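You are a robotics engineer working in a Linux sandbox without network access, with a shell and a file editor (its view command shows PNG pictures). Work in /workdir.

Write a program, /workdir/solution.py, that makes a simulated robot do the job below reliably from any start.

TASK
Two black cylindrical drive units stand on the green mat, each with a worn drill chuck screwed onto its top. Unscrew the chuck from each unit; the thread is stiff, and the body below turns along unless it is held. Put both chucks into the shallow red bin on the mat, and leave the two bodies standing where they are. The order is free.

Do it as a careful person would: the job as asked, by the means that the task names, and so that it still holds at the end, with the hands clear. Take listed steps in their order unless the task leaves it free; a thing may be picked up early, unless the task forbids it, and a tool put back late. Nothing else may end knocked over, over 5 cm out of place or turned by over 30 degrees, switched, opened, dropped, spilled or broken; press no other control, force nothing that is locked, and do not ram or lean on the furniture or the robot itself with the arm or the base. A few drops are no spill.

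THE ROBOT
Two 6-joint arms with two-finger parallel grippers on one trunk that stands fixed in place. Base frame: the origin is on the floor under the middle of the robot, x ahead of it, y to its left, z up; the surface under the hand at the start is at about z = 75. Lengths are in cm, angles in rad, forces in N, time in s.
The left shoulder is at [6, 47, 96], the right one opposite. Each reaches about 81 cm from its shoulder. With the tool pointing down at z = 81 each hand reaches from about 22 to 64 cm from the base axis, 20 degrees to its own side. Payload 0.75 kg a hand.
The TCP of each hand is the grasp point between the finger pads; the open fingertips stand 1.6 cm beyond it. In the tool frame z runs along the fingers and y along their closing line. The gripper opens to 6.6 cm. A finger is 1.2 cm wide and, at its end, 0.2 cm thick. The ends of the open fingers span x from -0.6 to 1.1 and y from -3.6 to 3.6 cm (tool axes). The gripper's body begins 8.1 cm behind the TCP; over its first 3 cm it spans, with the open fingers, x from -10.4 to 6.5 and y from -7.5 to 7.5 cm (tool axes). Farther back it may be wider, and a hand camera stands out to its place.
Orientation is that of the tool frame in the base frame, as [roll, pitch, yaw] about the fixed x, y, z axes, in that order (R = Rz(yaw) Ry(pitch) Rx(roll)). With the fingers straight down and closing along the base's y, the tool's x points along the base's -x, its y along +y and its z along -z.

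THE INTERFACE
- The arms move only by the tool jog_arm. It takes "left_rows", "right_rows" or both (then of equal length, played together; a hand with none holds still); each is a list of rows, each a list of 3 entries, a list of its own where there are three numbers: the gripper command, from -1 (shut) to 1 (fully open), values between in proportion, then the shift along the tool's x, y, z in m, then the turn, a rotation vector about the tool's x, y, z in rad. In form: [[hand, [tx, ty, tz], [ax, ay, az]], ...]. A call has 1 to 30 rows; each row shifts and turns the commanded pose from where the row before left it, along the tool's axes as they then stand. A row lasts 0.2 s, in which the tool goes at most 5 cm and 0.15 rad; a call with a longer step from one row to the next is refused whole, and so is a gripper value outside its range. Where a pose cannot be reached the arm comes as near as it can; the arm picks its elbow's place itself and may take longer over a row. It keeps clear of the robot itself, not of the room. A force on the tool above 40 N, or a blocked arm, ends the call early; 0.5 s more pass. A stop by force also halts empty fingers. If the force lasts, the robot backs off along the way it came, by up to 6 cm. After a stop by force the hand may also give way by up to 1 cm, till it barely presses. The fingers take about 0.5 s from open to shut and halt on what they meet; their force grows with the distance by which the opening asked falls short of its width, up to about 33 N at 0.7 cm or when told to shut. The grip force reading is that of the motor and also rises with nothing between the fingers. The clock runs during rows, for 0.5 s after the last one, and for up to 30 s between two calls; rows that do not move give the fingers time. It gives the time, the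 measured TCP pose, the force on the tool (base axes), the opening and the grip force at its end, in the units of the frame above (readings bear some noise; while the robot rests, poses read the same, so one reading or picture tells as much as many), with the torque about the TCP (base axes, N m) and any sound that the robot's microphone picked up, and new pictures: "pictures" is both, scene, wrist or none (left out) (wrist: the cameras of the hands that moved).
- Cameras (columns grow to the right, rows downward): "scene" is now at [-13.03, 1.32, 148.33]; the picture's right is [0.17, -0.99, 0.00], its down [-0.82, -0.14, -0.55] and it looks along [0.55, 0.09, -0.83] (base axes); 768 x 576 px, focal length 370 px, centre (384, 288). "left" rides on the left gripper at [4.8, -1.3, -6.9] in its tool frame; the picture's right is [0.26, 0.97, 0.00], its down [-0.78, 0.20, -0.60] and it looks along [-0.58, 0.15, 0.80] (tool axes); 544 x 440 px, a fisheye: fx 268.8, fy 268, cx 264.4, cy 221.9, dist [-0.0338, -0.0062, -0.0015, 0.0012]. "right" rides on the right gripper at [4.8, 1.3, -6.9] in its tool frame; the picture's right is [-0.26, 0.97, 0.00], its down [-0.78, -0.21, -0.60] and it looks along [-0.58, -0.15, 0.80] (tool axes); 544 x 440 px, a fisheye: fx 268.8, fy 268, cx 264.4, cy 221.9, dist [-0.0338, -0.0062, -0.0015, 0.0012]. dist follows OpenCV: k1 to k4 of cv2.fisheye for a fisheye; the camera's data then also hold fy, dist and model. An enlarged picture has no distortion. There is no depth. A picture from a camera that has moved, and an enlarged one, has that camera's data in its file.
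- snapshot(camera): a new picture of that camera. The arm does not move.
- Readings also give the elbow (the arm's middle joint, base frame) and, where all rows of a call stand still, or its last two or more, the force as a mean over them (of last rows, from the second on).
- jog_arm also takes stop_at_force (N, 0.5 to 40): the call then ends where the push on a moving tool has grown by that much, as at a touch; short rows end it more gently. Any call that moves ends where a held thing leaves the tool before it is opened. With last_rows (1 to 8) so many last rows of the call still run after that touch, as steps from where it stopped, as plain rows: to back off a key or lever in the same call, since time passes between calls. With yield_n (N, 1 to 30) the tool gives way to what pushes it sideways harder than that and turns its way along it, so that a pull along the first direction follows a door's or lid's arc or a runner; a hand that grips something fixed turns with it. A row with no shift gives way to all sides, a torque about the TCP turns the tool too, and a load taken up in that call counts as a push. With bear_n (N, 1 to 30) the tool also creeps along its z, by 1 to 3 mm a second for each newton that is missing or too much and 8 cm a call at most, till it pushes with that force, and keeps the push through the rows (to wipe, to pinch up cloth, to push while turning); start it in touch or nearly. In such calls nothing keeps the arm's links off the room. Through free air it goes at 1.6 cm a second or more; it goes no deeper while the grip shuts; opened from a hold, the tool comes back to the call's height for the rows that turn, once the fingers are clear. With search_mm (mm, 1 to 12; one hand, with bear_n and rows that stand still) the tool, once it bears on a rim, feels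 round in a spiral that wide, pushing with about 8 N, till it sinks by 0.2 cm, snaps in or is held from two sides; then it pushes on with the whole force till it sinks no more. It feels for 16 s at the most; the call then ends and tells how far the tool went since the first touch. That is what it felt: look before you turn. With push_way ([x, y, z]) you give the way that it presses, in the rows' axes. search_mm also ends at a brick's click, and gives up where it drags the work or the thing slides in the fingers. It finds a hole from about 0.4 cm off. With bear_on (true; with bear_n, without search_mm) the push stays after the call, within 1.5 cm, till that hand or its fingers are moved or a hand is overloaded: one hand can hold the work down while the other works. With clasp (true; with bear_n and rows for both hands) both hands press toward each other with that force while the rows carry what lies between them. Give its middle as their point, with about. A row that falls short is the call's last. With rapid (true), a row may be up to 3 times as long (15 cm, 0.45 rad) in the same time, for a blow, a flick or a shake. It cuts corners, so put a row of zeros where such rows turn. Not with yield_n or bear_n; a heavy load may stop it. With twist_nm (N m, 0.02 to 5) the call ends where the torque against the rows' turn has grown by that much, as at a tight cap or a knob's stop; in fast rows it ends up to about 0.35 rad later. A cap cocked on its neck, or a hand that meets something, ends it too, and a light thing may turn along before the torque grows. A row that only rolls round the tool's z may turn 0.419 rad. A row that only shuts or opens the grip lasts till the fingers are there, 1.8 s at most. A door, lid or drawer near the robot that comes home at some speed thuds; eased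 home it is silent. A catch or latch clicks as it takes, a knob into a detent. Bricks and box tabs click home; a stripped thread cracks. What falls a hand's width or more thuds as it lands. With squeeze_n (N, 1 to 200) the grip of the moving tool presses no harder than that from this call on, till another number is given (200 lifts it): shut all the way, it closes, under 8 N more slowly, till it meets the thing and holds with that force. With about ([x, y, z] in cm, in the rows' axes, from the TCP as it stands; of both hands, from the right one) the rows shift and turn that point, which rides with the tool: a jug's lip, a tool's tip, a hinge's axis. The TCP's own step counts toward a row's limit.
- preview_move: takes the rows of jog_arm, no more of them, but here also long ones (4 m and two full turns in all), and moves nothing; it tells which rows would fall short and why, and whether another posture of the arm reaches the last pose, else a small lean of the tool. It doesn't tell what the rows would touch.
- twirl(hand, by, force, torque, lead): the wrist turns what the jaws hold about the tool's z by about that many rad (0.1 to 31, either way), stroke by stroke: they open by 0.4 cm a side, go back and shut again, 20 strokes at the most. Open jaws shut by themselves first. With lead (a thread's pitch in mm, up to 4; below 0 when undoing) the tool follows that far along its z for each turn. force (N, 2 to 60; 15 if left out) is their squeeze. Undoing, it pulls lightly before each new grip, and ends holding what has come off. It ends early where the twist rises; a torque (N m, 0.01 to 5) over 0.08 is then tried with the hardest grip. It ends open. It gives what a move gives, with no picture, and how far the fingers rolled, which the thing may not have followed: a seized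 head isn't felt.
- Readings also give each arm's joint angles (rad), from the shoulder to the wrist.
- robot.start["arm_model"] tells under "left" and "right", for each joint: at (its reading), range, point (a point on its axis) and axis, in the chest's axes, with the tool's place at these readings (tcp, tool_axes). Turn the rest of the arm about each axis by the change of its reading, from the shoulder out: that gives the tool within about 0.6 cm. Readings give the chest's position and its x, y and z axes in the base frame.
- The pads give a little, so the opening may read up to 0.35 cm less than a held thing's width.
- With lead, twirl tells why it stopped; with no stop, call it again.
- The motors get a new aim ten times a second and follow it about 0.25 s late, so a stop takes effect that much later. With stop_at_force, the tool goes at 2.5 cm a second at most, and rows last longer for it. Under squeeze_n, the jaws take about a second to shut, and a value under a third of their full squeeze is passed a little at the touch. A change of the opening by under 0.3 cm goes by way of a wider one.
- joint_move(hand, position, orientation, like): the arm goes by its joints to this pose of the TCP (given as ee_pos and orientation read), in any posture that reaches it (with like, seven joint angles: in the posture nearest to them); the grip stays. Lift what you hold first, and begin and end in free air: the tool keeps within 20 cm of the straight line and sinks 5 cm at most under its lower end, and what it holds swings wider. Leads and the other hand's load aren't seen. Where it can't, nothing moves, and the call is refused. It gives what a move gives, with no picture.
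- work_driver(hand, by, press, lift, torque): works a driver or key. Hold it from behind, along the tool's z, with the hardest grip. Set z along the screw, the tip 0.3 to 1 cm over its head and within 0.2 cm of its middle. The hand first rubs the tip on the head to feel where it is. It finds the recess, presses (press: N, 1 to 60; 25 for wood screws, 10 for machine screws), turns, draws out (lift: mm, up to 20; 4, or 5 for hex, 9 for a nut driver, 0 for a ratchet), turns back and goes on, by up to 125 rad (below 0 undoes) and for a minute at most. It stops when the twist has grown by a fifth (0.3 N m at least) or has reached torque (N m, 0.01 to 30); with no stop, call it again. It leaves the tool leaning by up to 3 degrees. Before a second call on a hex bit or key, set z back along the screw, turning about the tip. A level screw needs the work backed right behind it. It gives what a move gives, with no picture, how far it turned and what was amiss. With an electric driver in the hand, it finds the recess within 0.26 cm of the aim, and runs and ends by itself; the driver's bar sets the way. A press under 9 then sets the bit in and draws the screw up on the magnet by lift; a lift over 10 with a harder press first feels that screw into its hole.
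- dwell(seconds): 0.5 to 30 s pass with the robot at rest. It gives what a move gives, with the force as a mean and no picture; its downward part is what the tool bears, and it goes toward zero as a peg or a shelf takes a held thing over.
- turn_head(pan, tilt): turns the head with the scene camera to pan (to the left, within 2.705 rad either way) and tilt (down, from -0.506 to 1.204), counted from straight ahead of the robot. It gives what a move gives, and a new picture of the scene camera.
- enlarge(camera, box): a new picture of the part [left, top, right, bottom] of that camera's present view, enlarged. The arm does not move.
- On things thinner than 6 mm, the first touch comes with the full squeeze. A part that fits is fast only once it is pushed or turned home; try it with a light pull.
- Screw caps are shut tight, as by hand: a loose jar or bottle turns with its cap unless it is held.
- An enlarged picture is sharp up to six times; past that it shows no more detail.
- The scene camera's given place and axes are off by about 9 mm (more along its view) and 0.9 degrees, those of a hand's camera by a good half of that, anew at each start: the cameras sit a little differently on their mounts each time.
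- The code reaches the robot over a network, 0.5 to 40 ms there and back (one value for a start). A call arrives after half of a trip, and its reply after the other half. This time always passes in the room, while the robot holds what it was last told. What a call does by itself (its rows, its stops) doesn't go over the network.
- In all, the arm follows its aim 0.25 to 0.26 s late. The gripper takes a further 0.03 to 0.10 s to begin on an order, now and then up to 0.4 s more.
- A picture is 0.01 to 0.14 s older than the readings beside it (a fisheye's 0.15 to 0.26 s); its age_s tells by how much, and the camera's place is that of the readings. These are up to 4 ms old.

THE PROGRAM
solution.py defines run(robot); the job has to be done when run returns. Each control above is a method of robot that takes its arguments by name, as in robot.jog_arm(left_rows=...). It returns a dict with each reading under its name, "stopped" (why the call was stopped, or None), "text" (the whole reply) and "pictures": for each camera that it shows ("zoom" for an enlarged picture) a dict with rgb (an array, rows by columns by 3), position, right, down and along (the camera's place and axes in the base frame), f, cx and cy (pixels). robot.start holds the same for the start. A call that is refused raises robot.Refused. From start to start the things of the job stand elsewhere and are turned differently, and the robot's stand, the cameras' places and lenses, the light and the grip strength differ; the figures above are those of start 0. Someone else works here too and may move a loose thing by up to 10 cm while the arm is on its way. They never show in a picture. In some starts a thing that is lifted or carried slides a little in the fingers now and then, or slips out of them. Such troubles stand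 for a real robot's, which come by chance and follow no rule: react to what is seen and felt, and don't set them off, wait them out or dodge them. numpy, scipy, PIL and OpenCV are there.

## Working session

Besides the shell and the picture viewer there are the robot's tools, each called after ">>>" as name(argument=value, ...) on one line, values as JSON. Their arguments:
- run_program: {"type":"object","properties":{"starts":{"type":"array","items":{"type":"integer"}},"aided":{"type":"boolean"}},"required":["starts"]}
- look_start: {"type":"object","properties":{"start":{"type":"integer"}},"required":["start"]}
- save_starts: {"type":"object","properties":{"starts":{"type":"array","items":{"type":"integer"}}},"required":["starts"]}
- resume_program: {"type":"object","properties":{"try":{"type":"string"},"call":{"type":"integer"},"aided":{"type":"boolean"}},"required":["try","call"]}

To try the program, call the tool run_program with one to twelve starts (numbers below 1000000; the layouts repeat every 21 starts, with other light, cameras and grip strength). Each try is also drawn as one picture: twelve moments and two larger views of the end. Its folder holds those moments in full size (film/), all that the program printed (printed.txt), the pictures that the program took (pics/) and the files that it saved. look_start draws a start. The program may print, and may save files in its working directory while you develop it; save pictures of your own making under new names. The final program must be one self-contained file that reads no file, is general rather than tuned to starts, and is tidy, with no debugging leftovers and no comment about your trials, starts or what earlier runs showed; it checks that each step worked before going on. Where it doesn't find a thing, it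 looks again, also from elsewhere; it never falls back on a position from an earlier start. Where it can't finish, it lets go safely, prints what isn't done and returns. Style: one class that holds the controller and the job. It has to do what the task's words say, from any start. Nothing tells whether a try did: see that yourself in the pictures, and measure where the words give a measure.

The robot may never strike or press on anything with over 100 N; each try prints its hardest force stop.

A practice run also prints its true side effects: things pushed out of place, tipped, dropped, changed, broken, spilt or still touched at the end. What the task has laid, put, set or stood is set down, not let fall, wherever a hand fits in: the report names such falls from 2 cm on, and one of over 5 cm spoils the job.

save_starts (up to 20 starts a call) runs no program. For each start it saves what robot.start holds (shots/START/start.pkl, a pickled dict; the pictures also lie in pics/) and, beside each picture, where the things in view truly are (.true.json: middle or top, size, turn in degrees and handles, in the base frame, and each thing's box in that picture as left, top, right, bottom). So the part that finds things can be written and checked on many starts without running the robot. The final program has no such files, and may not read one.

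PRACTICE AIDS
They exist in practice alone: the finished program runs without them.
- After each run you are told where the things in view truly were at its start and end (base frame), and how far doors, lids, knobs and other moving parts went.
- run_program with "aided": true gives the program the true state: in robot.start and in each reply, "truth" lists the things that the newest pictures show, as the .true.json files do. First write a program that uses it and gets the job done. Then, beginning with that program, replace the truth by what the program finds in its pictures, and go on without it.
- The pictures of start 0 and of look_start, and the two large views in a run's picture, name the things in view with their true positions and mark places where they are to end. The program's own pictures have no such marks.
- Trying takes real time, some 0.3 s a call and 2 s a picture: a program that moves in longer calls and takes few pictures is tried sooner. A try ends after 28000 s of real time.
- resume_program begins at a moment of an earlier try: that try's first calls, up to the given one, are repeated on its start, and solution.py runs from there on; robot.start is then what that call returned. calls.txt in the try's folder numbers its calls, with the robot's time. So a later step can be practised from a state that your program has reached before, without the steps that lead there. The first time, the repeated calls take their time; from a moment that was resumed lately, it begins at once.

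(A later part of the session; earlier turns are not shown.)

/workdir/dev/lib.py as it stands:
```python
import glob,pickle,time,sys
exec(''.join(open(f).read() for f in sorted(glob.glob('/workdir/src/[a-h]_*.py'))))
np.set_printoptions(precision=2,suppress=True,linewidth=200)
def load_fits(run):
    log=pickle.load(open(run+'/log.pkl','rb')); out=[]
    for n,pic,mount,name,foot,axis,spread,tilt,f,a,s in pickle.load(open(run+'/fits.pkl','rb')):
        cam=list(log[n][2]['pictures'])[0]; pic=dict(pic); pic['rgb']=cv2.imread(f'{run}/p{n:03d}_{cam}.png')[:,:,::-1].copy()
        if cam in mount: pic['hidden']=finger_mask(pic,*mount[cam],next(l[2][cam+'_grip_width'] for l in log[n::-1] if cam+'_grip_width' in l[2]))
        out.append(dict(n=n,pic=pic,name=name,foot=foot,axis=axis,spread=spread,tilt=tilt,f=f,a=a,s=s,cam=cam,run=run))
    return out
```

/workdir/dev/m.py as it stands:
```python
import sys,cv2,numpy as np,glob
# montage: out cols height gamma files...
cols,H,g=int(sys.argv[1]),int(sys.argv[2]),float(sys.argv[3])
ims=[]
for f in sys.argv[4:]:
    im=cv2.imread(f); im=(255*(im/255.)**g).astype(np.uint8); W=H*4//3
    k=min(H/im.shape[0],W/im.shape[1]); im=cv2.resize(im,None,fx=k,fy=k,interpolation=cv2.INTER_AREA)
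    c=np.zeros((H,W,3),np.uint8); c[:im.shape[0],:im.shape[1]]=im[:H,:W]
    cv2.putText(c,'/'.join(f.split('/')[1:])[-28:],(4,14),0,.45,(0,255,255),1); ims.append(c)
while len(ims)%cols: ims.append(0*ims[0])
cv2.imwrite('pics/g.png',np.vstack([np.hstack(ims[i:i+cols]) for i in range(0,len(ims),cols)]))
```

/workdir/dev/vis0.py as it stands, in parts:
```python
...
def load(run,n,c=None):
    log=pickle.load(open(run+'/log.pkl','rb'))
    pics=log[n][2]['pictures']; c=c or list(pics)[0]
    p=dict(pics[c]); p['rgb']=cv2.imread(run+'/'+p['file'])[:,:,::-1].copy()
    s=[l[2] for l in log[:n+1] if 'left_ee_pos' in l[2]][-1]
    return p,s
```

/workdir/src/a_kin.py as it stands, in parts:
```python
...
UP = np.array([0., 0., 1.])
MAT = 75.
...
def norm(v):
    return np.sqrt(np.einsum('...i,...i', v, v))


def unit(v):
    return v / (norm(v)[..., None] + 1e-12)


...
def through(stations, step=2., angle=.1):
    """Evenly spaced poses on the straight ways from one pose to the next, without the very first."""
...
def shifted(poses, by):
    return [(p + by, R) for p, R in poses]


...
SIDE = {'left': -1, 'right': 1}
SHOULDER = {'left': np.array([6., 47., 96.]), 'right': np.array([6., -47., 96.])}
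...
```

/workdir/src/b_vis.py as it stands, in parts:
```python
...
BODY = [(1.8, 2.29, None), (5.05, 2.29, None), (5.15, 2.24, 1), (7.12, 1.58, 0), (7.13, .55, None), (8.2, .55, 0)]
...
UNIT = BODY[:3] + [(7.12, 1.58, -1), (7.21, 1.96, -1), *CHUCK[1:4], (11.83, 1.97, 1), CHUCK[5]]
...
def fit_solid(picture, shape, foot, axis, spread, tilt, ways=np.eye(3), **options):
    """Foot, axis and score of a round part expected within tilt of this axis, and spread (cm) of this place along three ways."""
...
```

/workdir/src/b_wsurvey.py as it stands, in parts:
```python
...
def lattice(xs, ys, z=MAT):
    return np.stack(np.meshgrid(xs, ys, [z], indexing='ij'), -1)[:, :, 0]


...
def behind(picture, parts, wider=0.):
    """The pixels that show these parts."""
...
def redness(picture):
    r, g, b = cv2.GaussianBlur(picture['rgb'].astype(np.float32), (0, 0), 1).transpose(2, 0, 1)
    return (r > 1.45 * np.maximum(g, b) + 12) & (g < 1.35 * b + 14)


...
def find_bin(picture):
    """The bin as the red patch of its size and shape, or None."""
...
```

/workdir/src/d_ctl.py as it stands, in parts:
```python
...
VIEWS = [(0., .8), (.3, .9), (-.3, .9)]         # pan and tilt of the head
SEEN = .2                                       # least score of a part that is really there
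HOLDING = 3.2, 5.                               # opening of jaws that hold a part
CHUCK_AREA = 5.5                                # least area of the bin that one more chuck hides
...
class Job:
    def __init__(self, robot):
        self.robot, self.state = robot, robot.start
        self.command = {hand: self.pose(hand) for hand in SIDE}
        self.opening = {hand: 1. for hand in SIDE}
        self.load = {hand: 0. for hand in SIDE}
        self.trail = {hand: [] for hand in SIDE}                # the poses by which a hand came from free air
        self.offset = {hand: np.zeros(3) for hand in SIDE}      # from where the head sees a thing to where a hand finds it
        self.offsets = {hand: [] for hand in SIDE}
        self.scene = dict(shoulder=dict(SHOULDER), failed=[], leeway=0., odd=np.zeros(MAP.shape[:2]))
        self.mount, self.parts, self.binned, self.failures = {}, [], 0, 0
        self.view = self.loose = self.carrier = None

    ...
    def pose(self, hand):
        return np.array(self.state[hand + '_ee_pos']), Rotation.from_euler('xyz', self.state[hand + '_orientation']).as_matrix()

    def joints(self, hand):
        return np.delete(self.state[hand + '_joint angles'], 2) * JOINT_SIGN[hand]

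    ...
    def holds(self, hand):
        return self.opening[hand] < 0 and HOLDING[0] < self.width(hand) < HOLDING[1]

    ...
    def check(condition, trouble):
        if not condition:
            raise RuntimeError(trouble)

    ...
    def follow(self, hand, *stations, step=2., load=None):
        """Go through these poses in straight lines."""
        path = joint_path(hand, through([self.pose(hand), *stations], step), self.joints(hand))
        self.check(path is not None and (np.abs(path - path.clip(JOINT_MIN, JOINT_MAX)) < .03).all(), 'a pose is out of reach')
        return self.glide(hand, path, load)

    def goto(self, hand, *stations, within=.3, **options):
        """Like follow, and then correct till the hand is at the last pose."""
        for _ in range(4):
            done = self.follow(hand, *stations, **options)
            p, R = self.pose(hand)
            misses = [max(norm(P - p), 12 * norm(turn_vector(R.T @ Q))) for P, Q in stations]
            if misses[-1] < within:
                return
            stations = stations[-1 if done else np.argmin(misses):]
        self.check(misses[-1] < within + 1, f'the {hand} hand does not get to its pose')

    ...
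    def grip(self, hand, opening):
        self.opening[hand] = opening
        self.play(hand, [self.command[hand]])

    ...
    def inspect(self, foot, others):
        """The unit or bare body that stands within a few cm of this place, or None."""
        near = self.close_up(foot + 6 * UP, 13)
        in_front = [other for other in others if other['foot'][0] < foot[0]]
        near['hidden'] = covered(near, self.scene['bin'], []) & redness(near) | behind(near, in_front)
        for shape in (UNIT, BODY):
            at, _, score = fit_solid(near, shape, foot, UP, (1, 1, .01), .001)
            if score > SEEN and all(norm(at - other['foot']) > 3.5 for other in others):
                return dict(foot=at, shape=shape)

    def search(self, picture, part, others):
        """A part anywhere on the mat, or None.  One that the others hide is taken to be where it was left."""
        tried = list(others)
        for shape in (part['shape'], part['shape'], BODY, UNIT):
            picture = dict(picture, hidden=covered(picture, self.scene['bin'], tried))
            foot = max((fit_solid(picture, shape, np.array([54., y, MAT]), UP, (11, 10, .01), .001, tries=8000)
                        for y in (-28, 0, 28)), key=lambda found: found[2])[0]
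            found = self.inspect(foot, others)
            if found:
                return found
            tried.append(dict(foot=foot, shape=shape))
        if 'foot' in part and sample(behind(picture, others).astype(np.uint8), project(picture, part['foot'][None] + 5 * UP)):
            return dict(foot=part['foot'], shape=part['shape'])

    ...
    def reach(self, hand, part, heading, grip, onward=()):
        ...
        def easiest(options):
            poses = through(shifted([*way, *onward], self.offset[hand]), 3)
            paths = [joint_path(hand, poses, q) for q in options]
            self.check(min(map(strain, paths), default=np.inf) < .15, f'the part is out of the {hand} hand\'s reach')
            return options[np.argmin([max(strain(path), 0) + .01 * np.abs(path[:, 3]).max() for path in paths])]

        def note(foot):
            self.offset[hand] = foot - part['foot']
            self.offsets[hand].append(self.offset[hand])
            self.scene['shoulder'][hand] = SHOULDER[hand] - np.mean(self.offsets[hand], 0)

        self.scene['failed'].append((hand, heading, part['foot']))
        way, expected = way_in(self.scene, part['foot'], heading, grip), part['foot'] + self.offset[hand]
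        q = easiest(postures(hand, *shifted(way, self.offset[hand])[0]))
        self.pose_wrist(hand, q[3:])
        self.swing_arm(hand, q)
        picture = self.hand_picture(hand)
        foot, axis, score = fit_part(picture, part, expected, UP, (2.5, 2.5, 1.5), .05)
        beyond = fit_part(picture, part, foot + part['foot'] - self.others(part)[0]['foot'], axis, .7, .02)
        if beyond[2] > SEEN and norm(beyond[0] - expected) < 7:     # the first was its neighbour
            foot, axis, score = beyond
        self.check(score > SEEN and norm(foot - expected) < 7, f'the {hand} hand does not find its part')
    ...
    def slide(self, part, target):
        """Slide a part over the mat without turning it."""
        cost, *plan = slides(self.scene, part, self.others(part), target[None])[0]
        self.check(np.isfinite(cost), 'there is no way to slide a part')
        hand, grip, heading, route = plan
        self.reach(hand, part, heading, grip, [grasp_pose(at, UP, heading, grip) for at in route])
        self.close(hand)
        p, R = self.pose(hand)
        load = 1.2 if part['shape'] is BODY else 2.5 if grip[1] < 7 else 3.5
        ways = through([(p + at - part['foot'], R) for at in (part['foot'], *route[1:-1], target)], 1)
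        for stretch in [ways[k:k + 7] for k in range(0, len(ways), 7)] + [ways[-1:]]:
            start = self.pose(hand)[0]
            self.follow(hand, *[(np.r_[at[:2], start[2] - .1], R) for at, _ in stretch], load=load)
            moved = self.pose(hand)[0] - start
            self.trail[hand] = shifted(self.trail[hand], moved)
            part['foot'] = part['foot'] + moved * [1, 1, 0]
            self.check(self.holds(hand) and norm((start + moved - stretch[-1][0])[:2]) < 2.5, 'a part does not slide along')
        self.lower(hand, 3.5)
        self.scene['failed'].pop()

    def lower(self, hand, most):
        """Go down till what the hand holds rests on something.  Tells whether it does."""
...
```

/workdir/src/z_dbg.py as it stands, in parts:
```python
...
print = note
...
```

```bash
cd /workdir; cat dev/t_scores.py | head -70; ls runs | tr '\n' ' '
```

```text
import pickle,glob,numpy as np
U=[];B=[];F=[]
for run in sorted(glob.glob('runs/02[12]_start*')):
    log=pickle.load(open(run+'/log.pkl','rb')); fits=pickle.load(open(run+'/fits.pkl','rb'))
    sc=[f for f in fits if 'dist' not in f[1] and f[3] in 'UB']
    for u,b in zip(sc[::2],sc[1::2]):
        n=u[0]; T=next(l[2]['truth'] for l in log[n::-1] if l[2].get('truth') and 'scene' in l[2]['pictures'])
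        best=max((u,b),key=lambda f:f[10]); at=best[8]
        near=[t for t in T if np.hypot(*(np.array(t['centre'][:2])-at[:2]))<3.5 and t['centre'][2]<95 and 'bin' not in t['name']]
        names=sorted(t['name'] for t in near)
        (F if not near else U if len(near)>1 or any(t['centre'][2]>80.5 for t in near) else B).append((u[10],b[10],run,n,names))
for nm,L in (('U',U),('B',B),('F',F)):
    a=np.array([l[:2] for l in L]); print(nm,len(L),'U',np.percentile(a[:,0],[0,5,50,95,100]).round(2),'B',np.percentile(a[:,1],[0,5,50,95,100]).round(2),'U-B',np.percentile(a[:,0]-a[:,1],[0,5,50,95,100]).round(2))
print([(round(l[0],2),round(l[1],2))+l[2:] for l in sorted(B,key=lambda l:l[1]-l[0])[:4]])
print([(round(l[0],2),round(l[1],2))+l[2:] for l in sorted(U,key=lambda l:l[0])[:4]])
002_start1 004_start0 005_start0 006_start0 007_start1 008_start0 008_start2 009_start0 010_start0 011_start0 012_start0 013_start0 014_start0 015_start0 016_start0 017_start1 018_start10 018_start11 018_start12 018_start13 018_start14 018_start3 018_start4 018_start5 018_start6 018_start7 018_start8 018_start9 019_start5 020_start2 020_start5 021_start0 021_start1 021_start10 021_start11 021_start16 021_start2 021_start3 021_start4 021_start6 021_start7 021_start8 021_start9 022_start12 022_start13 022_start14 022_start15 022_start17 022_start18 022_start19 022_start20 022_start3 022_start5 022_start6 022_start7 023_start2 024_start21 024_start26 024_start29 024_start34 024_start35 024_start38 025_start22 025_start23 025_start29 025_start31 025_start34 025_start40 
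```

```bash
cd /workdir; cat > dev/t_insp.py <<'EOF'
exec(open('/workdir/dev/lib.py').read())
cv2.setNumThreads(1)
k=int(sys.argv[1]); out=[]; rng=np.random.default_rng(k)
for run in sorted(glob.glob('runs/02[1245]_start*'))[k::2]:
    log=pickle.load(open(run+'/log.pkl','rb')); fits=pickle.load(open(run+'/fits.pkl','rb'))
    sc={}
    for f in fits:
        if 'dist' not in f[1] and f[3] in 'UB' and (f[0] not in sc or f[10]>sc[f[0]][10]): sc[f[0]]=f
    ns=sorted(sc); pick=set(rng.choice(ns,min(len(ns),7),replace=False))|set([n for n in ns if sc[n][10]<.26][:5])
    for n in sorted(pick):
        f=sc[n]; T=next(l[2]['truth'] for l in log[n::-1] if l[2].get('truth') and 'scene' in l[2]['pictures'])
        pic=dict(f[1]); pic['rgb']=cv2.imread(f'{run}/p{n:03d}_zoom.png')[:,:,::-1].copy(); foot=f[4]
        pic['hidden']=redness(pic)
        if n-1 in sc and sc[n-1][10]>.2 and sc[n-1][8][0]<foot[0] and norm(sc[n-1][8]-foot)>4: pic['hidden']|=behind(pic,[dict(foot=sc[n-1][8],shape=UNIT if sc[n-1][3]=='U' else BODY)])
        ray=unit(foot+6.5*UP-pic['position']); res=[]; t0=time.process_time()
        for shape in (UNIT,BODY):
            at,_,s=fit_solid(pic,shape,foot,UP,(1,1,2.5),.001,ways=np.array([[1,0,0],[0,1,0],ray]))
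            d=(at[2]-MAT)/ray[2]; res.append((s,d,at-ray*d))
        near=[t for t in T if np.hypot(*(np.array(t['centre'][:2])-foot[:2]))<4.2 and t['centre'][2]<95 and 'bin' not in t['name'] and 'tray' not in t['name']]
        label='F' if not near else 'U' if any(t['centre'][2]>80.5 for t in near) else 'B' if any('unit' in t['name'] for t in near) else 'C'
        out.append((run,n,label,res,f[10],f[3],f[8],[(t['name'],t['centre'],t['tilt']) for t in near],time.process_time()-t0))
    pickle.dump(out,open(f'/tmp/i{k}.pkl','wb'))
EOF
(OMP_NUM_THREADS=1 python3 dev/t_insp.py 0 & OMP_NUM_THREADS=1 python3 dev/t_insp.py 1; wait)
python3 - <<'EOF'
import pickle,numpy as np
np.set_printoptions(precision=2,suppress=True,linewidth=200)
O=pickle.load(open('/tmp/i0.pkl','rb'))+pickle.load(open('/tmp/i1.pkl','rb'))
print(len(O),np.mean([o[-1] for o in O]))
for lab in 'UBFC':
    L=[o for o in O if o[2]==lab]
    if not L: continue
    a=np.array([(o[3][0][0],o[3][1][0]) for o in L]); P=[0,5,50,95,100]
    print(lab,len(L),'U',np.percentile(a[:,0],P),'B',np.percentile(a[:,1],P),'U-B',np.percentile(a[:,0]-a[:,1],P))
EOF
```

```text
278 1.707960717003597
U 108 U [0.38 0.41 0.47 0.54 0.58] B [0.16 0.19 0.29 0.37 0.39] U-B [0.01 0.1  0.19 0.29 0.35]
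B 135 U [-0.16 -0.02  0.06  0.12  0.15] B [0.01 0.43 0.52 0.6  0.62] U-B [-0.6  -0.57 -0.48 -0.33 -0.17]
F 35 U [-0.15 -0.06  0.06  0.46  0.57] B [-0.14 -0.07  0.07  0.37  0.61] U-B [-0.55 -0.23 -0.01  0.26  0.3 ]
```

```bash
cd /workdir; python3 - <<'EOF'
import pickle,numpy as np
np.set_printoptions(precision=2,suppress=True,linewidth=200)
O=pickle.load(open('/tmp/i0.pkl','rb'))+pickle.load(open('/tmp/i1.pkl','rb'))
for o in O:
    (su,du,au),(sb,db,ab)=o[3]
    if o[2]=='F' and max(su,sb)>.12 or o[2]=='B' and (sb<.38 or su>.13) or o[2]=='U' and su-sb<.09:
        print(o[0][5:],o[1],o[2],'U %.2f %.1f'%(su,du),au[:2],'B %.2f %.1f'%(sb,db),ab[:2],'old %.2f'%o[4],o[5],o[6][:2],o[7])
EOF
```

```text
022_start12 6 F U 0.57 -2.9 [ 61.94 -15.28] B 0.27 -2.7 [ 61.93 -15.27] old 0.26 U [ 61.97 -15.27] []
022_start12 166 F U 0.46 -2.7 [71.26 21.44] B 0.20 -2.6 [71.12 21.38] old 0.27 U [71.25 21.46] []
022_start12 192 F U 0.46 -2.7 [71.26 21.45] B 0.20 -2.6 [71.1  21.37] old 0.27 U [71.24 21.45] []
022_start12 353 F U 0.06 -3.4 [ 65.71 -19.03] B 0.61 -3.1 [ 65.68 -19.02] old 0.42 B [ 65.63 -19.  ] []
022_start12 401 F U 0.06 -3.6 [ 65.72 -19.03] B 0.61 -3.1 [ 65.68 -19.02] old 0.42 B [ 65.63 -19.  ] []
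025_start22 505 F U 0.19 -3.0 [ 74.27 -42.61] B 0.21 -1.0 [ 74.89 -42.84] old 0.21 B [ 74.91 -42.87] []
025_start34 333 F U 0.15 -4.9 [ 76.99 -46.65] B 0.08 -1.7 [ 77.04 -49.  ] old 0.11 U [ 76.88 -48.63] []
025_start34 335 F U 0.15 -6.1 [72.79 49.  ] B 0.07 0.6 [73.85 49.88] old 0.13 U [72.63 48.79] []
025_start34 476 F U 0.12 -1.8 [40.23  7.25] B 0.03 -3.3 [40.91  5.49] old 0.09 U [40.03  5.19] []
025_start34 683 F U 0.15 2.9 [ 76.84 -46.73] B 0.09 -3.5 [ 77.06 -49.02] old 0.11 U [ 76.86 -48.6 ] []
021_start7 20 U U 0.44 0.2 [58.19  1.48] B 0.39 1.2 [58.13  1.49] old 0.44 U [58.19  1.47] [('drive unit', [57.8, -1.1, 78.6], 0), ('keyless chuck', [57.8, -1.1, 85.5], 0)]
021_start7 208 B U 0.13 -1.5 [36.09 10.94] B 0.47 1.2 [40.32 11.88] old 0.45 B [40.35 11.89] [('drive unit', [40.3, 9.6, 78.6], 0)]
021_start9 192 B U 0.15 1.0 [37.34 -2.69] B 0.54 1.4 [40.36 -2.84] old 0.46 B [40.39 -2.83] [('drive unit', [41.6, -4.5, 78.6], 0)]
021_start9 221 B U 0.13 1.6 [37.28 -2.68] B 0.53 1.2 [40.36 -2.84] old 0.47 B [40.36 -2.84] [('drive unit', [41.6, -4.5, 78.6], 0)]
022_start13 224 B U -0.06 1.9 [58.6 -5.1] B 0.19 -0.9 [61.12 -5.34] old 0.17 B [61.12 -5.34] [('drive unit', [61.1, -4.6, 78.6], 0)]
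022_start13 229 B U -0.11 1.9 [58.55 -5.06] B 0.15 -1.0 [61.11 -5.34] old 0.15 B [61.1  -5.35] [('drive unit', [61.1, -4.6, 78.6], 0)]
022_start13 404 B U -0.11 -2.5 [59.49 -5.13] B 0.16 -0.8 [61.08 -5.34] old 0.16 B [61.07 -5.35] [('drive unit', [61.1, -4.6, 78.6], 0)]
022_start13 552 F U 0.04 0.3 [37.68 -5.81] B 0.13 0.2 [37.39 -5.8 ] old 0.13 B [37.14 -5.8 ] []
022_start18 33 U U 0.48 2.3 [49.36 -7.34] B 0.39 1.6 [49.05 -7.29] old 0.34 U [49.38 -7.35] [('drive unit', [50.9, -7.9, 78.6], 0), ('keyless chuck', [50.9, -7.9, 85.5], 0)]
022_start20 136 U U 0.40 3.0 [55.27 17.54] B 0.39 2.2 [54.99 17.4 ] old 0.29 U [55.32 17.54] [('drive unit', [56.8, 18.0, 78.6], 0), ('keyless chuck', [56.8, 18.0, 85.5], 0)]
022_start20 161 B U 0.15 0.4 [35.78  0.12] B 0.46 2.3 [39.96  0.14] old 0.32 B [40.    0.14] [('drive unit', [40.9, 0.7, 78.6], 0)]
022_start20 187 B U 0.14 0.3 [35.77  0.13] B 0.51 2.5 [39.96  0.15] old 0.35 B [39.99  0.14] [('drive unit', [40.9, 0.7, 78.6], 0)]
022_start7 176 B U 0.14 -1.4 [36.27 10.69] B 0.46 1.0 [40.53 11.58] old 0.44 B [40.55 11.6 ] [('drive unit', [40.5, 9.4, 78.6], 0)]
022_start7 459 B U 0.13 0.3 [58.35  1.39] B 0.50 0.8 [58.33  1.38] old 0.47 B [58.34  1.38] [('drive unit', [58.0, -1.2, 78.6], 0)]
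025_start31 60 B U -0.16 0.4 [45.77  9.65] B 0.01 -2.6 [46.66 12.09] old -0.01 B [46.36 11.94] [('drive unit', [48.9, 12.7, 77.4], 92)]
025_start31 62 F U 0.22 -6.4 [ 76.98 -37.67] B 0.23 -1.6 [ 78.43 -37.65] old 0.20 U [ 77.06 -37.35] []
025_start31 98 F U 0.16 -7.0 [ 76.47 -38.08] B 0.15 -3.0 [ 77.12 -38.28] old 0.20 U [ 76.71 -38.41] []
025_start31 326 F U 0.17 -7.5 [ 75.8  -37.76] B 0.19 -2.9 [ 77.36 -37.87] old 0.20 B [ 77.54 -37.98] []
025_start31 327 F U 0.16 -5.5 [ 77.53 -38.11] B 0.18 -1.1 [ 79.1  -39.13] old 0.20 U [ 78.57 -38.68] []
025_start31 367 F U 0.16 -4.9 [ 77.06 -37.91] B 0.18 -1.1 [ 79.17 -39.16] old 0.21 U [ 78.27 -38.55] []
025_start31 432 F U 0.16 -5.4 [ 77.55 -38.12] B 0.17 -1.3 [ 79.27 -39.21] old 0.20 U [ 78.18 -38.51] []
```

```bash
cd /workdir; ls runs/022_start13 | grep -v -E "^(fit|p[0-9]|bin)"; cat runs/022_start13/printed.txt | head -20; for r in runs/02[12]_start*; do echo $r $(grep SURVEY $r/log.txt | sed -n '1p;$p' | sed 's/array//g' | cut -c7-150 | tr '\n' '|'); done
```

```text
calls.txt
film
film.png
log.pkl
log.txt
pics
printed.txt
solution.py
TROUBLE 245 the bin and the two units are not all to be seen
TROUBLE 270 the bin and the two units are not all to be seen
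TROUBLE 295 the bin and the two units are not all to be seen
TROUBLE 320 the bin and the two units are not all to be seen
TROUBLE 345 the bin and the two units are not all to be seen
TROUBLE 370 the bin and the two units are not all to be seen
TROUBLE 395 the bin and the two units are not all to be seen
TROUBLE 420 the bin and the two units are not all to be seen
TROUBLE 445 the bin and the two units are not all to be seen
TROUBLE 470 the bin and the two units are not all to be seen
TROUBLE 495 the bin and the two units are not all to be seen
TROUBLE 520 the bin and the two units are not all to be seen
TROUBLE 545 the bin and the two units are not all to be seen
TROUBLE 570 the bin and the two units are not all to be seen
TROUBLE 595 the bin and the two units are not all to be seen
TROUBLE 620 the bin and the two units are not all to be seen
TROUBLE 645 the bin and the two units are not all to be seen
TROUBLE 670 the bin and the two units are not all to be seen
TROUBLE 695 the bin and the two units are not all to be seen
TROUBLE 720 the bin and the two units are not all to be seen
runs/021_start0 6 bin [39.5 8.07] 50 contents 0 ('U', ([58.99, -4.29]), ([58.99, -4.29])) ('U', ([59.06, 4.67]), ([59.06, 4.67]))| 443 bin [39.45 8. ] 50 contents 226 ('B', ([58.65, -4.03]), ([58.99, -4.29])) ('B', ([59.8 , 4.95]), ([59.06, 4.67]))|
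runs/021_start1 6 bin [34.11 3.46] 87 contents 0 ('U', ([ 52.47, -17.73]), ([ 52.47, -17.73])) ('U', ([61.83, -6.1 ]), ([61.83, -6.1 ]))| 421 bin [33.91 3.33] 86 contents 228 ('B', ([ 52.86, -17.75]), ([ 52.47, -17.73])) ('B', ([62.29, -6.13]), ([61.83, -6.1 ]))|
runs/021_start10 6 bin [43.6 -1.06] 49 contents 0 ('U', ([ 52.19, -18.48]), ([ 52.19, -18.48])) ('U', ([65.79, 6.86]), ([65.79, 6.86]))| 907 bin [43.61 -1.2 ] 49 contents 240 ('B', ([ 52.5 , -18.21]), ([ 52.19, -18.48])) ('B', ([66.66, 7.21]), ([65.79, 6.86]))|
runs/021_start11 6 bin [39.48 0.24] 180 contents 0 ('U', ([67.45, 10.92]), ([67.45, 10.92])) ('U', ([62.83, -9.29]), ([62.83, -9.29]))| 462 bin [39.71 0.39] 180 contents 263 ('B', ([68.18, 10.85]), ([67.45, 10.92])) ('B', ([64.19, -9.11]), ([62.83, -9.29]))|
runs/021_start16 6 bin [42.25 8.63] 141 contents 0 ('U', ([ 64.21, -17.22]), ([ 64.21, -17.22])) ('U', ([58.8 , 4.26]), ([58.8 , 4.26]))| 244 bin [42.25 8.58] 140 contents 118 ('B', ([ 64.7 , -17.56]), ([ 64.21, -17.22])) ('U', ([55.03, -1.48]), ([58.8 , 4.26]))|
runs/021_start2 6 bin [41.46 14.49] 85 contents 0 ('U', ([56.52, -4.45]), ([56.52, -4.45])) ('U', ([55.37, 15.77]), ([55.37, 15.77]))| 412 bin [41.62 14.36] 85 contents 221 ('B', ([56.97, -4.38]), ([56.52, -4.45])) ('B', ([56.49, 16.73]), ([55.37, 15.77]))|
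runs/021_start3 6 bin [42.99 2.9 ] 68 contents 0 ('U', ([57.75, 4.33]), ([57.75, 4.33])) ('U', ([57.97, 17.39]), ([57.97, 17.39]))| 574 bin [43.01 3.02] 68 contents 258 ('B', ([49.83, 40.03]), ([57.75, 4.33])) ('B', ([55.86, -0.43]), ([57.97, 17.39]))|
runs/021_start4 6 bin [41.91 28.63] 155 contents 0 ('U', ([51.43, 6.91]), ([51.43, 6.91])) ('U', ([68.88, 30.78]), ([68.88, 30.78]))| 491 bin [41.77 28.8 ] 156 contents 269 ('B', ([51.28, 6.56]), ([51.43, 6.91])) ('B', ([68.97, 30.71]), ([68.88, 30.78]))|
runs/021_start6 6 bin [35.75 -6.29] 179 contents 0 ('U', ([57.34, -0.18]), ([57.34, -0.18])) ('U', ([50.95, 8.63]), ([50.95, 8.63]))| 588 bin [35.82 -6.19] 180 contents 213 ('B', ([57.46, -0.83]), ([57.34, -0.18])) ('B', ([51.06, 8.39]), ([50.95, 8.63]))|
runs/021_start7 6 bin [41.1 -2.78] 39 contents 0 ('U', ([58.19, 1.47]), ([58.19, 1.47])) ('U', ([40.94, 19.71]), ([40.94, 19.71]))| 599 bin [41.15 -2.86] 39 contents 233 ('B', ([58.36, 2.13]), ([58.19, 1.47])) ('B', ([41.72, 20. ]), ([40.94, 19.71]))|
runs/021_start8 6 bin [36.18 14.11] 108 contents 0 ('U', ([65.33, 22.08]), ([65.33, 22.08])) ('U', ([53.16, 14.37]), ([53.16, 14.37]))| 524 bin [36.31 14.03] 108 contents 282 ('B', ([65.85, 22.66]), ([65.33, 22.08])) ('B', ([53.59, 14.08]), ([53.16, 14.37]))|
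runs/021_start9 6 bin [37.46 15.77] 75 contents 0 ('U', ([55.63, 9.78]), ([55.63, 9.78])) ('U', ([59.34, 27.06]), ([59.34, 27.06]))| 414 bin [37.45 15.76] 75 contents 208 ('B', ([56.44, 9.74]), ([55.63, 9.78])) ('B', ([59.74, 27.44]), ([59.34, 27.06]))|
runs/022_start12 6 bin [40.8 9.36] 127 contents 0 ('U', ([71.25, 21.46]), ([71.25, 21.46])) ('U', ([ 61.97, -15.27]), ([ 61.97, -15.27]))| 440 bin [40.78 9.35] 127 contents 328 ('B', ([71.56, 21.81]), ([71.25, 21.46])) ('B', ([ 62.12, -14.75]), ([ 61.97, -15.27]))|
runs/022_start13 6 bin [ 37.09 -15.74] 115 contents 0 ('U', ([56.62, -6.3 ]), ([56.62, -6.3 ])) ('U', ([ 58.64, -29.15]), ([ 58.64, -29.15]))| 198 bin [ 37.18 -15.8 ] 115 contents 132 ('B', ([61.11, -5.35]), ([56.62, -6.3 ])) ('U', ([ 58.64, -29.15]), ([ 58.64, -29.15]))|
runs/022_start14 23 bin [39.11 -0.28] 93 contents 0 ('B', ([ 62.16, -19.23]), ([ 62.16, -19.23])) ('U', ([60.03, 9.34]), ([60.03, 9.34]))| 528 bin [39.08 -0.35] 93 contents 244 ('B', ([ 62.99, -19.79]), ([ 62.16, -19.23])) ('B', ([60.73, 9.68]), ([60.03, 9.34]))|
runs/022_start15 6 bin [ 38.72 -10.61] 82 contents 0 ('U', ([55.09, -6.69]), ([55.09, -6.69])) ('U', ([52.42, 11.55]), ([52.42, 11.55]))| 324 bin [ 38.67 -10.7 ] 83 contents 207 ('B', ([54.98, -6.99]), ([55.09, -6.69])) ('B', ([53.14, 11.49]), ([52.42, 11.55]))|
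runs/022_start17 6 bin [39.36 24.76] 121 contents 0 ('U', ([58.32, -0.19]), ([58.32, -0.19])) ('U', ([63.18, 27.24]), ([63.18, 27.24]))| 402 bin [39.37 24.76] 121 contents 251 ('B', ([58.25, -0.64]), ([58.32, -0.19])) ('B', ([64.16, 27.29]), ([63.18, 27.24]))|
runs/022_start18 6 bin [36.35 -0.31] 56 contents 0 ('U', ([ 52.59, -24.09]), ([ 52.59, -24.09])) ('U', ([58.86, 9.13]), ([58.86, 9.13]))| 458 bin [36.32 -0.32] 56 contents 212 ('B', ([ 52.64, -23.77]), ([ 52.59, -24.09])) ('B', ([59.36, 8.45]), ([58.86, 9.13]))|
runs/022_start19 6 bin [ 40.48 -15.57] 94 contents 0 ('U', ([63.3 , -3.79]), ([63.3 , -3.79])) ('U', ([65.78, 10.76]), ([65.78, 10.76]))| 398 bin [ 40.45 -15.53] 94 contents 253 ('B', ([63.55, -3.49]), ([63.3 , -3.79])) ('B', ([66.35, 10.55]), ([65.78, 10.76]))|
runs/022_start20 6 bin [40.5 16.74] 76 contents 0 ('U', ([49.41, -1.42]), ([49.41, -1.42])) ('U', ([55.32, 17.54]), ([55.32, 17.54]))| 374 bin [40.52 16.72] 76 contents 206 ('B', ([49.6 , -0.97]), ([49.41, -1.42])) ('B', ([55.17, 17.47]), ([55.32, 17.54]))|
runs/022_start3 6 bin [43. 2.97] 68 contents 0 ('U', ([57.75, 4.32]), ([57.75, 4.32])) ('U', ([57.96, 17.39]), ([57.96, 17.39]))| 528 bin [42.91 2.96] 68 contents 258 ('B', ([56.69, 3.39]), ([57.75, 4.32])) ('B', ([58.62, 17.08]), ([57.96, 17.39]))|
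runs/022_start5 6 bin [ 39.91 -24.06] 127 contents 0 ('U', ([50.67, 0.56]), ([50.67, 0.56])) ('U', ([ 69.14, -23.89]), ([ 69.14, -23.89]))| 348 bin [ 40. -24.05] 127 contents 258 ('B', ([50.43, 0.76]), ([50.67, 0.56])) ('B', ([ 69.5 , -23.67]), ([ 69.14, -23.89]))|
runs/022_start6 6 bin [35.73 -6.22] 180 contents 0 ('U', ([57.35, -0.18]), ([57.35, -0.18])) ('U', ([50.95, 8.64]), ([50.95, 8.64]))| 487 bin [35.66 -6.16] 180 contents 169 ('B', ([57.42, -0.74]), ([57.35, -0.18])) ('B', ([51.01, 8.36]), ([50.95, 8.64]))|
runs/022_start7 6 bin [41.12 -2.78] 39 contents 0 ('U', ([58.2 , 1.48]), ([58.2 , 1.48])) ('U', ([40.95, 19.7 ]), ([40.95, 19.7 ]))| 460 bin [41.14 -2.82] 39 contents 242 ('B', ([58.34, 1.38]), ([58.2 , 1.48])) ('B', ([41.37, 19.77]), ([40.95, 19.7 ]))|
```

```bash
cd /workdir; cat > dev/t_someone.py <<'EOF'
import pickle,glob,numpy as np,sys
np.set_printoptions(precision=1,suppress=True,linewidth=200)
for run in sorted(glob.glob(sys.argv[1])):
    log=pickle.load(open(run+'/log.pkl','rb')); prev={}
    for n,(name,a,r) in enumerate(log):
        if not r.get('truth'): continue
        T=[t for t in r['truth'] if t['name'] in('drive unit','parts bin') and t['centre'][2]<84 and t['centre'][0]<80]
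        if 'scene' not in r['pictures']: continue
        cur={nm:[np.array(t['centre'][:2]) for t in T if t['name']==nm] for nm in ('drive unit','parts bin')}
        if prev:
            grips=[k for k in range(pn,n) if 'left_grip_width' in log[k][2] and min(log[k][2]['left_grip_width'],log[k][2]['right_grip_width'])<5.2]
            for nm in cur:
                if len(cur[nm])!=len(prev[nm]): continue
                for p in prev[nm]:
                    d=min(np.linalg.norm(p-c) for c in cur[nm])
                    if d>2:
                        near=min([np.linalg.norm(np.array(log[k][2][h+'_ee_pos'])-np.r_[p,80]) for k in range(pn,n) if 'left_ee_pos' in log[k][2] for h in('left','right')]+[99])
                        if nm=='parts bin' or near>7 or not grips: print(run,pn,n,nm,p,'->',cur[nm],'near %.0f'%near)
        prev,pn=cur,n
EOF
python3 dev/t_someone.py 'runs/02[1-5]_start*'
```

```text
runs/021_start10 669 678 drive unit [53.3 -8.3] -> [array([51.6,  9.5]), array([ 50. , -14.4])] near 8
runs/021_start16 174 186 drive unit [47.1 -8. ] -> [array([58.9,  5.4]), array([56.1, -4.3])] near 4
runs/021_start4 341 353 drive unit [38.4  6.6] -> [array([45.7, -0.2]), array([49.3,  5.6])] near 5
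runs/022_start12 398 407 drive unit [ 61.9 -16.6] -> [array([67.2, 22.4]), array([ 56.2, -24.3])] near 10
runs/024_start29 169 178 drive unit [54.2  1.9] -> [array([65.9, 19.5]), array([47.3, -4.2])] near 9
runs/024_start38 182 198 parts bin [38.2 24.6] -> [array([43.5, 29.5])] near 9
runs/025_start23 429 447 parts bin [40.9 13.3] -> [array([48.4, 14.9])] near 8
runs/025_start23 481 495 parts bin [48.4 14.9] -> [array([46.8, 12.3])] near 9
runs/025_start23 495 501 parts bin [46.8 12.3] -> [array([44.7, 11.8])] near 10
```

```bash
cd /workdir; grep -E "SURVEY|SLIDE|REACH|UNSCREW|DELIVER|FETCH|TROUBLE|truth" runs/022_start12/log.txt | sed 's/array//g' | cut -c1-170 | tail -22; echo; grep -E "SURVEY|SLIDE|REACH|UNSCREW|DELIVER|FETCH|TROUBLE|truth" runs/024_start29/log.txt | sed 's/array//g' | cut -c1-170 | awk '$2>150 && $2<230'
```

```text
SURVEY 353 bin [41.08  9.4 ] 128 contents 331 ('B', ([57.35,  1.77]), ([71.25, 21.46])) ('B', ([ 65.63, -19.  ]), ([ 61.97, -15.27]))
SLIDE 353 [57.35  1.77] [71.25 21.46]
REACH 353 left heading -20 pitch 58
   truth 370 d [68.7, 22.6, 78.6] 112/0 k [37.2, 11.7, 77.5] 163/90 p [38.6, 10.2, 77.3] 127/0 d [61.9, -16.6, 78.6] -146/0 k [43.3, 5.3, 78.4] -59/68
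   truth 379 d [68.6, 22.5, 78.6] 112/0 k [37.2, 11.7, 77.5] 163/90 p [38.6, 10.2, 77.3] 127/0 d [61.9, -16.6, 78.6] -146/0 k [43.3, 5.3, 78.4] -59/68
SURVEY 379 bin [40.76  9.21] 127 contents 328 ('B', ([73.12, 21.93]), ([71.25, 21.46])) ('B', ([ 65.63, -19.  ]), ([ 61.97, -15.27]))
SLIDE 379 [73.12 21.93] [71.25 21.46]
REACH 379 left heading 10 pitch 24
   truth 392 d [67.2, 22.4, 78.6] 112/0 k [37.2, 11.7, 77.5] 163/90 p [38.6, 10.2, 77.3] 127/0 d [61.9, -16.6, 78.6] -146/0 k [43.3, 5.3, 78.4] -59/68
   truth 401 d [67.2, 22.4, 78.6] 112/0 k [37.2, 11.7, 77.5] 163/90 p [38.6, 10.2, 77.3] 127/0 d [61.9, -16.6, 78.6] -146/0 k [43.3, 5.3, 78.4] -59/68
SURVEY 401 bin [40.81  9.5 ] 127 contents 323 ('B', ([71.54, 21.81]), ([71.25, 21.46])) ('B', ([ 65.63, -19.  ]), ([ 61.97, -15.27]))
SLIDE 401 [ 65.63 -19.  ] [ 61.97 -15.27]
REACH 401 right heading -20 pitch 24
TROUBLE 406 the right hand has lost sight of its part
   truth 407 d [67.2, 22.4, 78.6] 112/0 k [37.2, 11.7, 77.5] 163/90 p [38.6, 10.2, 77.3] 127/0 d [56.2, -24.3, 78.6] -149/0 k [43.3, 5.3, 78.4] -59/68
   truth 415 d [67.2, 22.4, 78.6] 112/0 k [37.2, 11.7, 77.5] 163/90 p [38.6, 10.2, 77.3] 127/0 d [56.2, -24.3, 78.6] -149/0 k [43.3, 5.3, 78.4] -59/68
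SURVEY 415 bin [40.78  9.35] 127 contents 325 ('B', ([71.56, 21.81]), ([71.25, 21.46])) ('B', ([ 59.43, -26.97]), ([ 61.97, -15.27]))
SLIDE 415 [ 59.43 -26.97] [ 61.97 -15.27]
REACH 415 right heading -20 pitch 24
   truth 431 d [67.2, 22.4, 78.6] 112/0 k [37.2, 11.7, 77.5] 163/90 p [38.6, 10.2, 77.3] 127/0 d [58.6, -12.6, 78.6] -150/0 k [43.3, 5.3, 78.4] -59/68
   truth 440 d [67.2, 22.4, 78.6] 112/0 k [37.2, 11.7, 77.5] 163/90 p [38.6, 10.2, 77.3] 127/0 d [58.6, -12.6, 78.6] -150/0 k [43.3, 5.3, 78.4] -59/68
SURVEY 440 bin [40.78  9.35] 127 contents 328 ('B', ([71.56, 21.81]), ([71.25, 21.46])) ('B', ([ 62.12, -14.75]), ([ 61.97, -15.27]))

DELIVER 151
   truth 156 d [65.9, 19.5, 78.6] 93/0 k [65.9, 19.5, 85.5] 93/0 p [36.5, 11.7, 77.3] 107/0 d [54.2, 1.9, 78.6] -74/1 k [33.3, 13.5, 77.5] -165/90
TROUBLE 157 the chuck has slipped out of the hand
   truth 158 d [65.9, 19.5, 78.6] 93/0 k [65.9, 19.5, 85.5] 93/0 p [36.5, 11.7, 77.3] 107/0 d [54.2, 1.9, 78.6] -74/0 k [33.3, 13.5, 77.5] -165/90
   truth 172 d [65.9, 19.5, 78.6] 93/0 k [65.9, 19.5, 85.5] 93/0 p [36.5, 11.7, 77.3] 107/0 d [54.2, 1.9, 78.6] -74/0 k [33.3, 13.5, 77.5] -165/90
SURVEY 172 bin [37.21 12.54] 107 contents 115 1 ('B', ([55.01,  2.4 ]), ([54.65, 12.59])) ('U', ([67.16, 20.15]), ([67.15, 20.15]))
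SLIDE 172 [55.01  2.4 ] [49. 27.]
REACH 172 left heading -60 pitch 58
TROUBLE 177 the left hand has lost sight of its part
   truth 178 d [65.9, 19.5, 78.6] 93/0 k [65.9, 19.5, 85.5] 93/0 p [36.5, 11.7, 77.3] 107/0 d [47.3, -4.2, 78.6] -73/0 k [33.3, 13.5, 77.5] -165/90
   truth 186 d [65.9, 19.5, 78.6] 93/0 k [65.9, 19.5, 85.5] 93/0 p [36.5, 11.7, 77.3] 107/0 d [47.3, -4.2, 78.6] -73/0 k [33.3, 13.5, 77.5] -165/90
SURVEY 186 bin [37.21 12.54] 107 contents 115 1 ('B', ([47.95, -3.66]), ([54.65, 12.59])) ('U', ([67.16, 20.15]), ([67.15, 20.15]))
SLIDE 186 [47.95 -3.66] [40. -9.]
REACH 186 right heading 30 pitch 24
   truth 201 d [65.9, 19.5, 78.6] 93/0 k [65.9, 19.5, 85.5] 93/0 p [36.5, 11.7, 77.3] 107/0 d [39.6, -9.5, 78.6] -74/0 k [33.3, 13.5, 77.5] -165/90
   truth 210 d [65.9, 19.5, 78.6] 93/0 k [65.9, 19.5, 85.5] 93/0 p [36.5, 11.7, 77.3] 107/0 d [39.6, -9.5, 78.6] -74/0 k [33.3, 13.5, 77.5] -165/90
SURVEY 210 bin [37.23 12.49] 106 contents 116 1 ('B', ([40.14, -8.99]), ([54.65, 12.59])) ('U', ([67.16, 20.15]), ([67.15, 20.15]))
SLIDE 210 [67.16 20.15] [56.5  0. ]
REACH 210 left heading -60 pitch 43
```

```bash
cd /workdir; python3 - <<'EOF'
import re
p='src/d_ctl.py'; s=open(p).read()
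def rep(a,b):
    global s
    assert s.count(a)==1,(s.count(a),a); s=s.replace(a,b)
rep("""SEEN = .2                                       # least score of a part that is really there
""","""SEEN, STANDS = .2, .27                          # least score of a part that is really there, for a hand and for the head
""")
rep("""        for shape in (UNIT, BODY):
            at, _, score = fit_solid(near, shape, foot, UP, (1, 1, .01), .001)
            if score > SEEN and all(norm(at - other['foot']) > 3.5 for other in others):
""","""        ray = unit(foot + 6.5 * UP - near['position'])          # the part may look nearer or farther than it is
        for shape in (UNIT, BODY):
            at, _, score = fit_solid(near, shape, foot, UP, (1, 1, 2.5), .001, ways=np.array([[1, 0, 0], [0, 1, 0], ray]))
            at = at - ray * (at[2] - MAT) / ray[2]
            if score > STANDS and all(norm(at - other['foot']) > 3.5 for other in others):
""")
rep('''        """A part anywhere on the mat, or None.  One that the others hide is taken to be where it was left."""
        tried = list(others)
''','''        """A part on the mat, or None.  One that the others hide is taken to be where it was left."""
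        tried, places = list(others), [part['foot']] if 'foot' in part else lattice([54.], [-28, 0, 28])[0]
''')
rep("""            foot = max((fit_solid(picture, shape, np.array([54., y, MAT]), UP, (11, 10, .01), .001, tries=8000)
                        for y in (-28, 0, 28)), key=lambda found: found[2])[0]
""","""            foot = max((fit_solid(picture, shape, place, UP, (10, 10, .01), .001, tries=8000) for place in places),
                       key=lambda found: found[2])[0]
""")
rep("""        def note(foot):
            self.offset[hand] = foot - part['foot']
            self.offsets[hand].append(self.offset[hand])
            self.scene['shoulder'][hand] = SHOULDER[hand] - np.mean(self.offsets[hand], 0)

        self.scene['failed'].append((hand, heading, part['foot']))
""","""        self.scene['failed'].append((hand, heading, part['foot']))
        self.offset[hand] = SHOULDER[hand] - self.scene['shoulder'][hand]
""")
rep("""        note(foot)
        easiest([self.joints(hand)])
""","""        self.offset[hand] = foot - part['foot']
        if not self.offsets[hand]:
            self.scene['shoulder'][hand] = SHOULDER[hand] - self.offset[hand] / 2
        easiest([self.joints(hand)])
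""")
rep("""        note(foot)
        part['touched'] = True
""","""        self.offset[hand] = foot - part['foot']
        self.offsets[hand].append(self.offset[hand])
        self.scene['shoulder'][hand] = SHOULDER[hand] - np.median(self.offsets[hand], 0)
        part['touched'] = True
""")
open(p,'w').write(s)
EOF
grep -h "offset" runs/02[12]_start*/log.txt | head -0
python3 - <<'EOF'
import glob,re,numpy as np
np.set_printoptions(precision=1,suppress=True,linewidth=200)
dev=[];first=[];prev=[];oth=[]
for r in sorted(glob.glob('/workdir/runs/02[124]_start*')):
    O={'left':[],'right':[]}
    for l in open(r+'/log.txt'):
        if l.startswith('REACH'): h=l.split()[2]
        if l.startswith('  offset'):
            o=np.array(re.findall(r'\[(.*?)\]',l)[0].split(),float)
            g='left' if h=='right' else 'right'
            if O[h]: dev.append(o-np.median(O[h],0)); prev.append(o-O[h][-1])
            else:
                first.append(o)
                if O[g]: oth.append((o,o-np.median(O[g],0)))
            O[h].append(o)
n=lambda a:np.percentile(np.linalg.norm(a,axis=1),[50,90,99,100])
print('first',n(first),'vs median',n(dev),'vs prev',n(prev),'second hand: vs 0',n([o[0] for o in oth]),'vs other',n([o[1] for o in oth]))
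print(np.std(dev,0),np.mean(first,0),np.std(first,0))
EOF
```

```text
first [2.2 3.7 4.1 4.1] vs median [0.9 2.5 3.7 5.8] vs prev [1.1 2.9 5.6 5.9] second hand: vs 0 [1.7 3.5 4.  4.1] vs other [2.1 3.4 3.8 3.8]
[1.1 0.8 0.7] [-0.2  0.1  0.1] [1.8 1.4 0.6]
```

```bash
cd /workdir; python3 - <<'EOF'
p='src/d_ctl.py'; s=open(p).read()
def rep(a,b):
    global s
    assert s.count(a)==1,(s.count(a),a); s=s.replace(a,b)
rep("""        self.scene['failed'].append((hand, heading, part['foot']))
        self.offset[hand] = SHOULDER[hand] - self.scene['shoulder'][hand]
""","""        def note(foot):
            self.offset[hand] = foot - part['foot']
            self.offsets[hand].append(self.offset[hand])
            self.scene['shoulder'][hand] = SHOULDER[hand] - np.median(self.offsets[hand], 0).clip(-4, 4)

        self.scene['failed'].append((hand, heading, part['foot']))
        self.offset[hand] = SHOULDER[hand] - self.scene['shoulder'][hand]
""")
rep("""        self.offset[hand] = foot - part['foot']
        if not self.offsets[hand]:
            self.scene['shoulder'][hand] = SHOULDER[hand] - self.offset[hand] / 2
        easiest([self.joints(hand)])
""","""        note(foot)
        easiest([self.joints(hand)])
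""")
rep("""        self.offset[hand] = foot - part['foot']
        self.offsets[hand].append(self.offset[hand])
        self.scene['shoulder'][hand] = SHOULDER[hand] - np.median(self.offsets[hand], 0)
        part['touched'] = True
""","""        note(foot)
        part['touched'] = True
""")
rep("self.offsets = {hand: [] for hand in SIDE}","self.offsets = {hand: [np.zeros(3)] for hand in SIDE}")
a=s.index("        p, R = self.pose(hand)\n        load = 1.2"); b=s.index("        self.scene['failed'].pop()\n\n    def lower")
s=s[:a]+"""        (p, R), carried = self.pose(hand), grip[1] > 7          # dragged by its top, a unit would tip
        load = 5.5 if carried else 2.5 if part['shape'] is UNIT else 1.2
        ways = through([(p + at - part['foot'], R) for at in (part['foot'], *route[1:-1], target)], 1)
        try:
            if carried:
                self.goto(hand, (p + 2.2 * UP, R), within=.5, load=load, step=.6)
            for stretch in [ways[k:k + 7] for k in range(0, len(ways), 7)] + [ways[-1:]]:
                start = self.pose(hand)[0]
                height = p[2] + 2.2 if carried else start[2] - .1
                self.follow(hand, *[(np.r_[at[:2], height], R) for at, _ in stretch], load=load)
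                moved = self.pose(hand)[0] - start
                self.trail[hand] = shifted(self.trail[hand], moved)
                part['foot'] = part['foot'] + moved * [1, 1, 0]
                self.check(self.holds(hand) and norm((start + moved - stretch[-1][0])[:2]) < 2.5, 'a part does not slide along')
        finally:
            if self.holds(hand):
                self.lower(hand, 3.5 + 2 * carried)
"""+s[b:]
open(p,'w').write(s)
EOF
cat > dev/t_bin7.py <<'EOF'
exec(open('/workdir/dev/lib.py').read())
cv2.setNumThreads(1)
k=int(sys.argv[1]); out=[]; rng=np.random.default_rng(k)
for run in sorted(glob.glob('runs/02[1245]_start*'))[k::2]:
    log=pickle.load(open(run+'/log.pkl','rb'))
    ns=[n for n in range(1,len(log)) if log[n][0]=='enlarge' and log[n-1][0]=='turn_head']
    pick=sorted(set(rng.choice(ns,min(len(ns),8),replace=False))|({29} if '025_start31' in run else set()))
    for n in pick:
        pic=dict(log[n][2]['pictures']['zoom']); pic['rgb']=cv2.imread(f'{run}/p{n:03d}_zoom.png')[:,:,::-1].copy()
        T=[t for t in log[n-1][2]['truth'] if t['name']=='parts bin' and t['centre'][2]<80 and t['centre'][0]<70][0]
        b=find_bin(pic)
        out.append((run,n,log[n-1][1]['pan'],*((b['at'][:2]-T['centre'][:2]) if b else (99,99)),(np.degrees(b['yaw'])-T['yaw']+90)%180-90 if b else 99))
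pickle.dump(out,open(f'/tmp/b{k}{sys.argv[2]}.pkl','wb'))
EOF
time (OMP_NUM_THREADS=1 python3 dev/t_bin7.py 0 a & OMP_NUM_THREADS=1 python3 dev/t_bin7.py 1 a; wait); python3 dev/m.py 1 576 0.8 runs/025_start31/p029_zoom.png
```

```text
real	0m43.933s
user	1m23.547s
sys	0m1.953s
```

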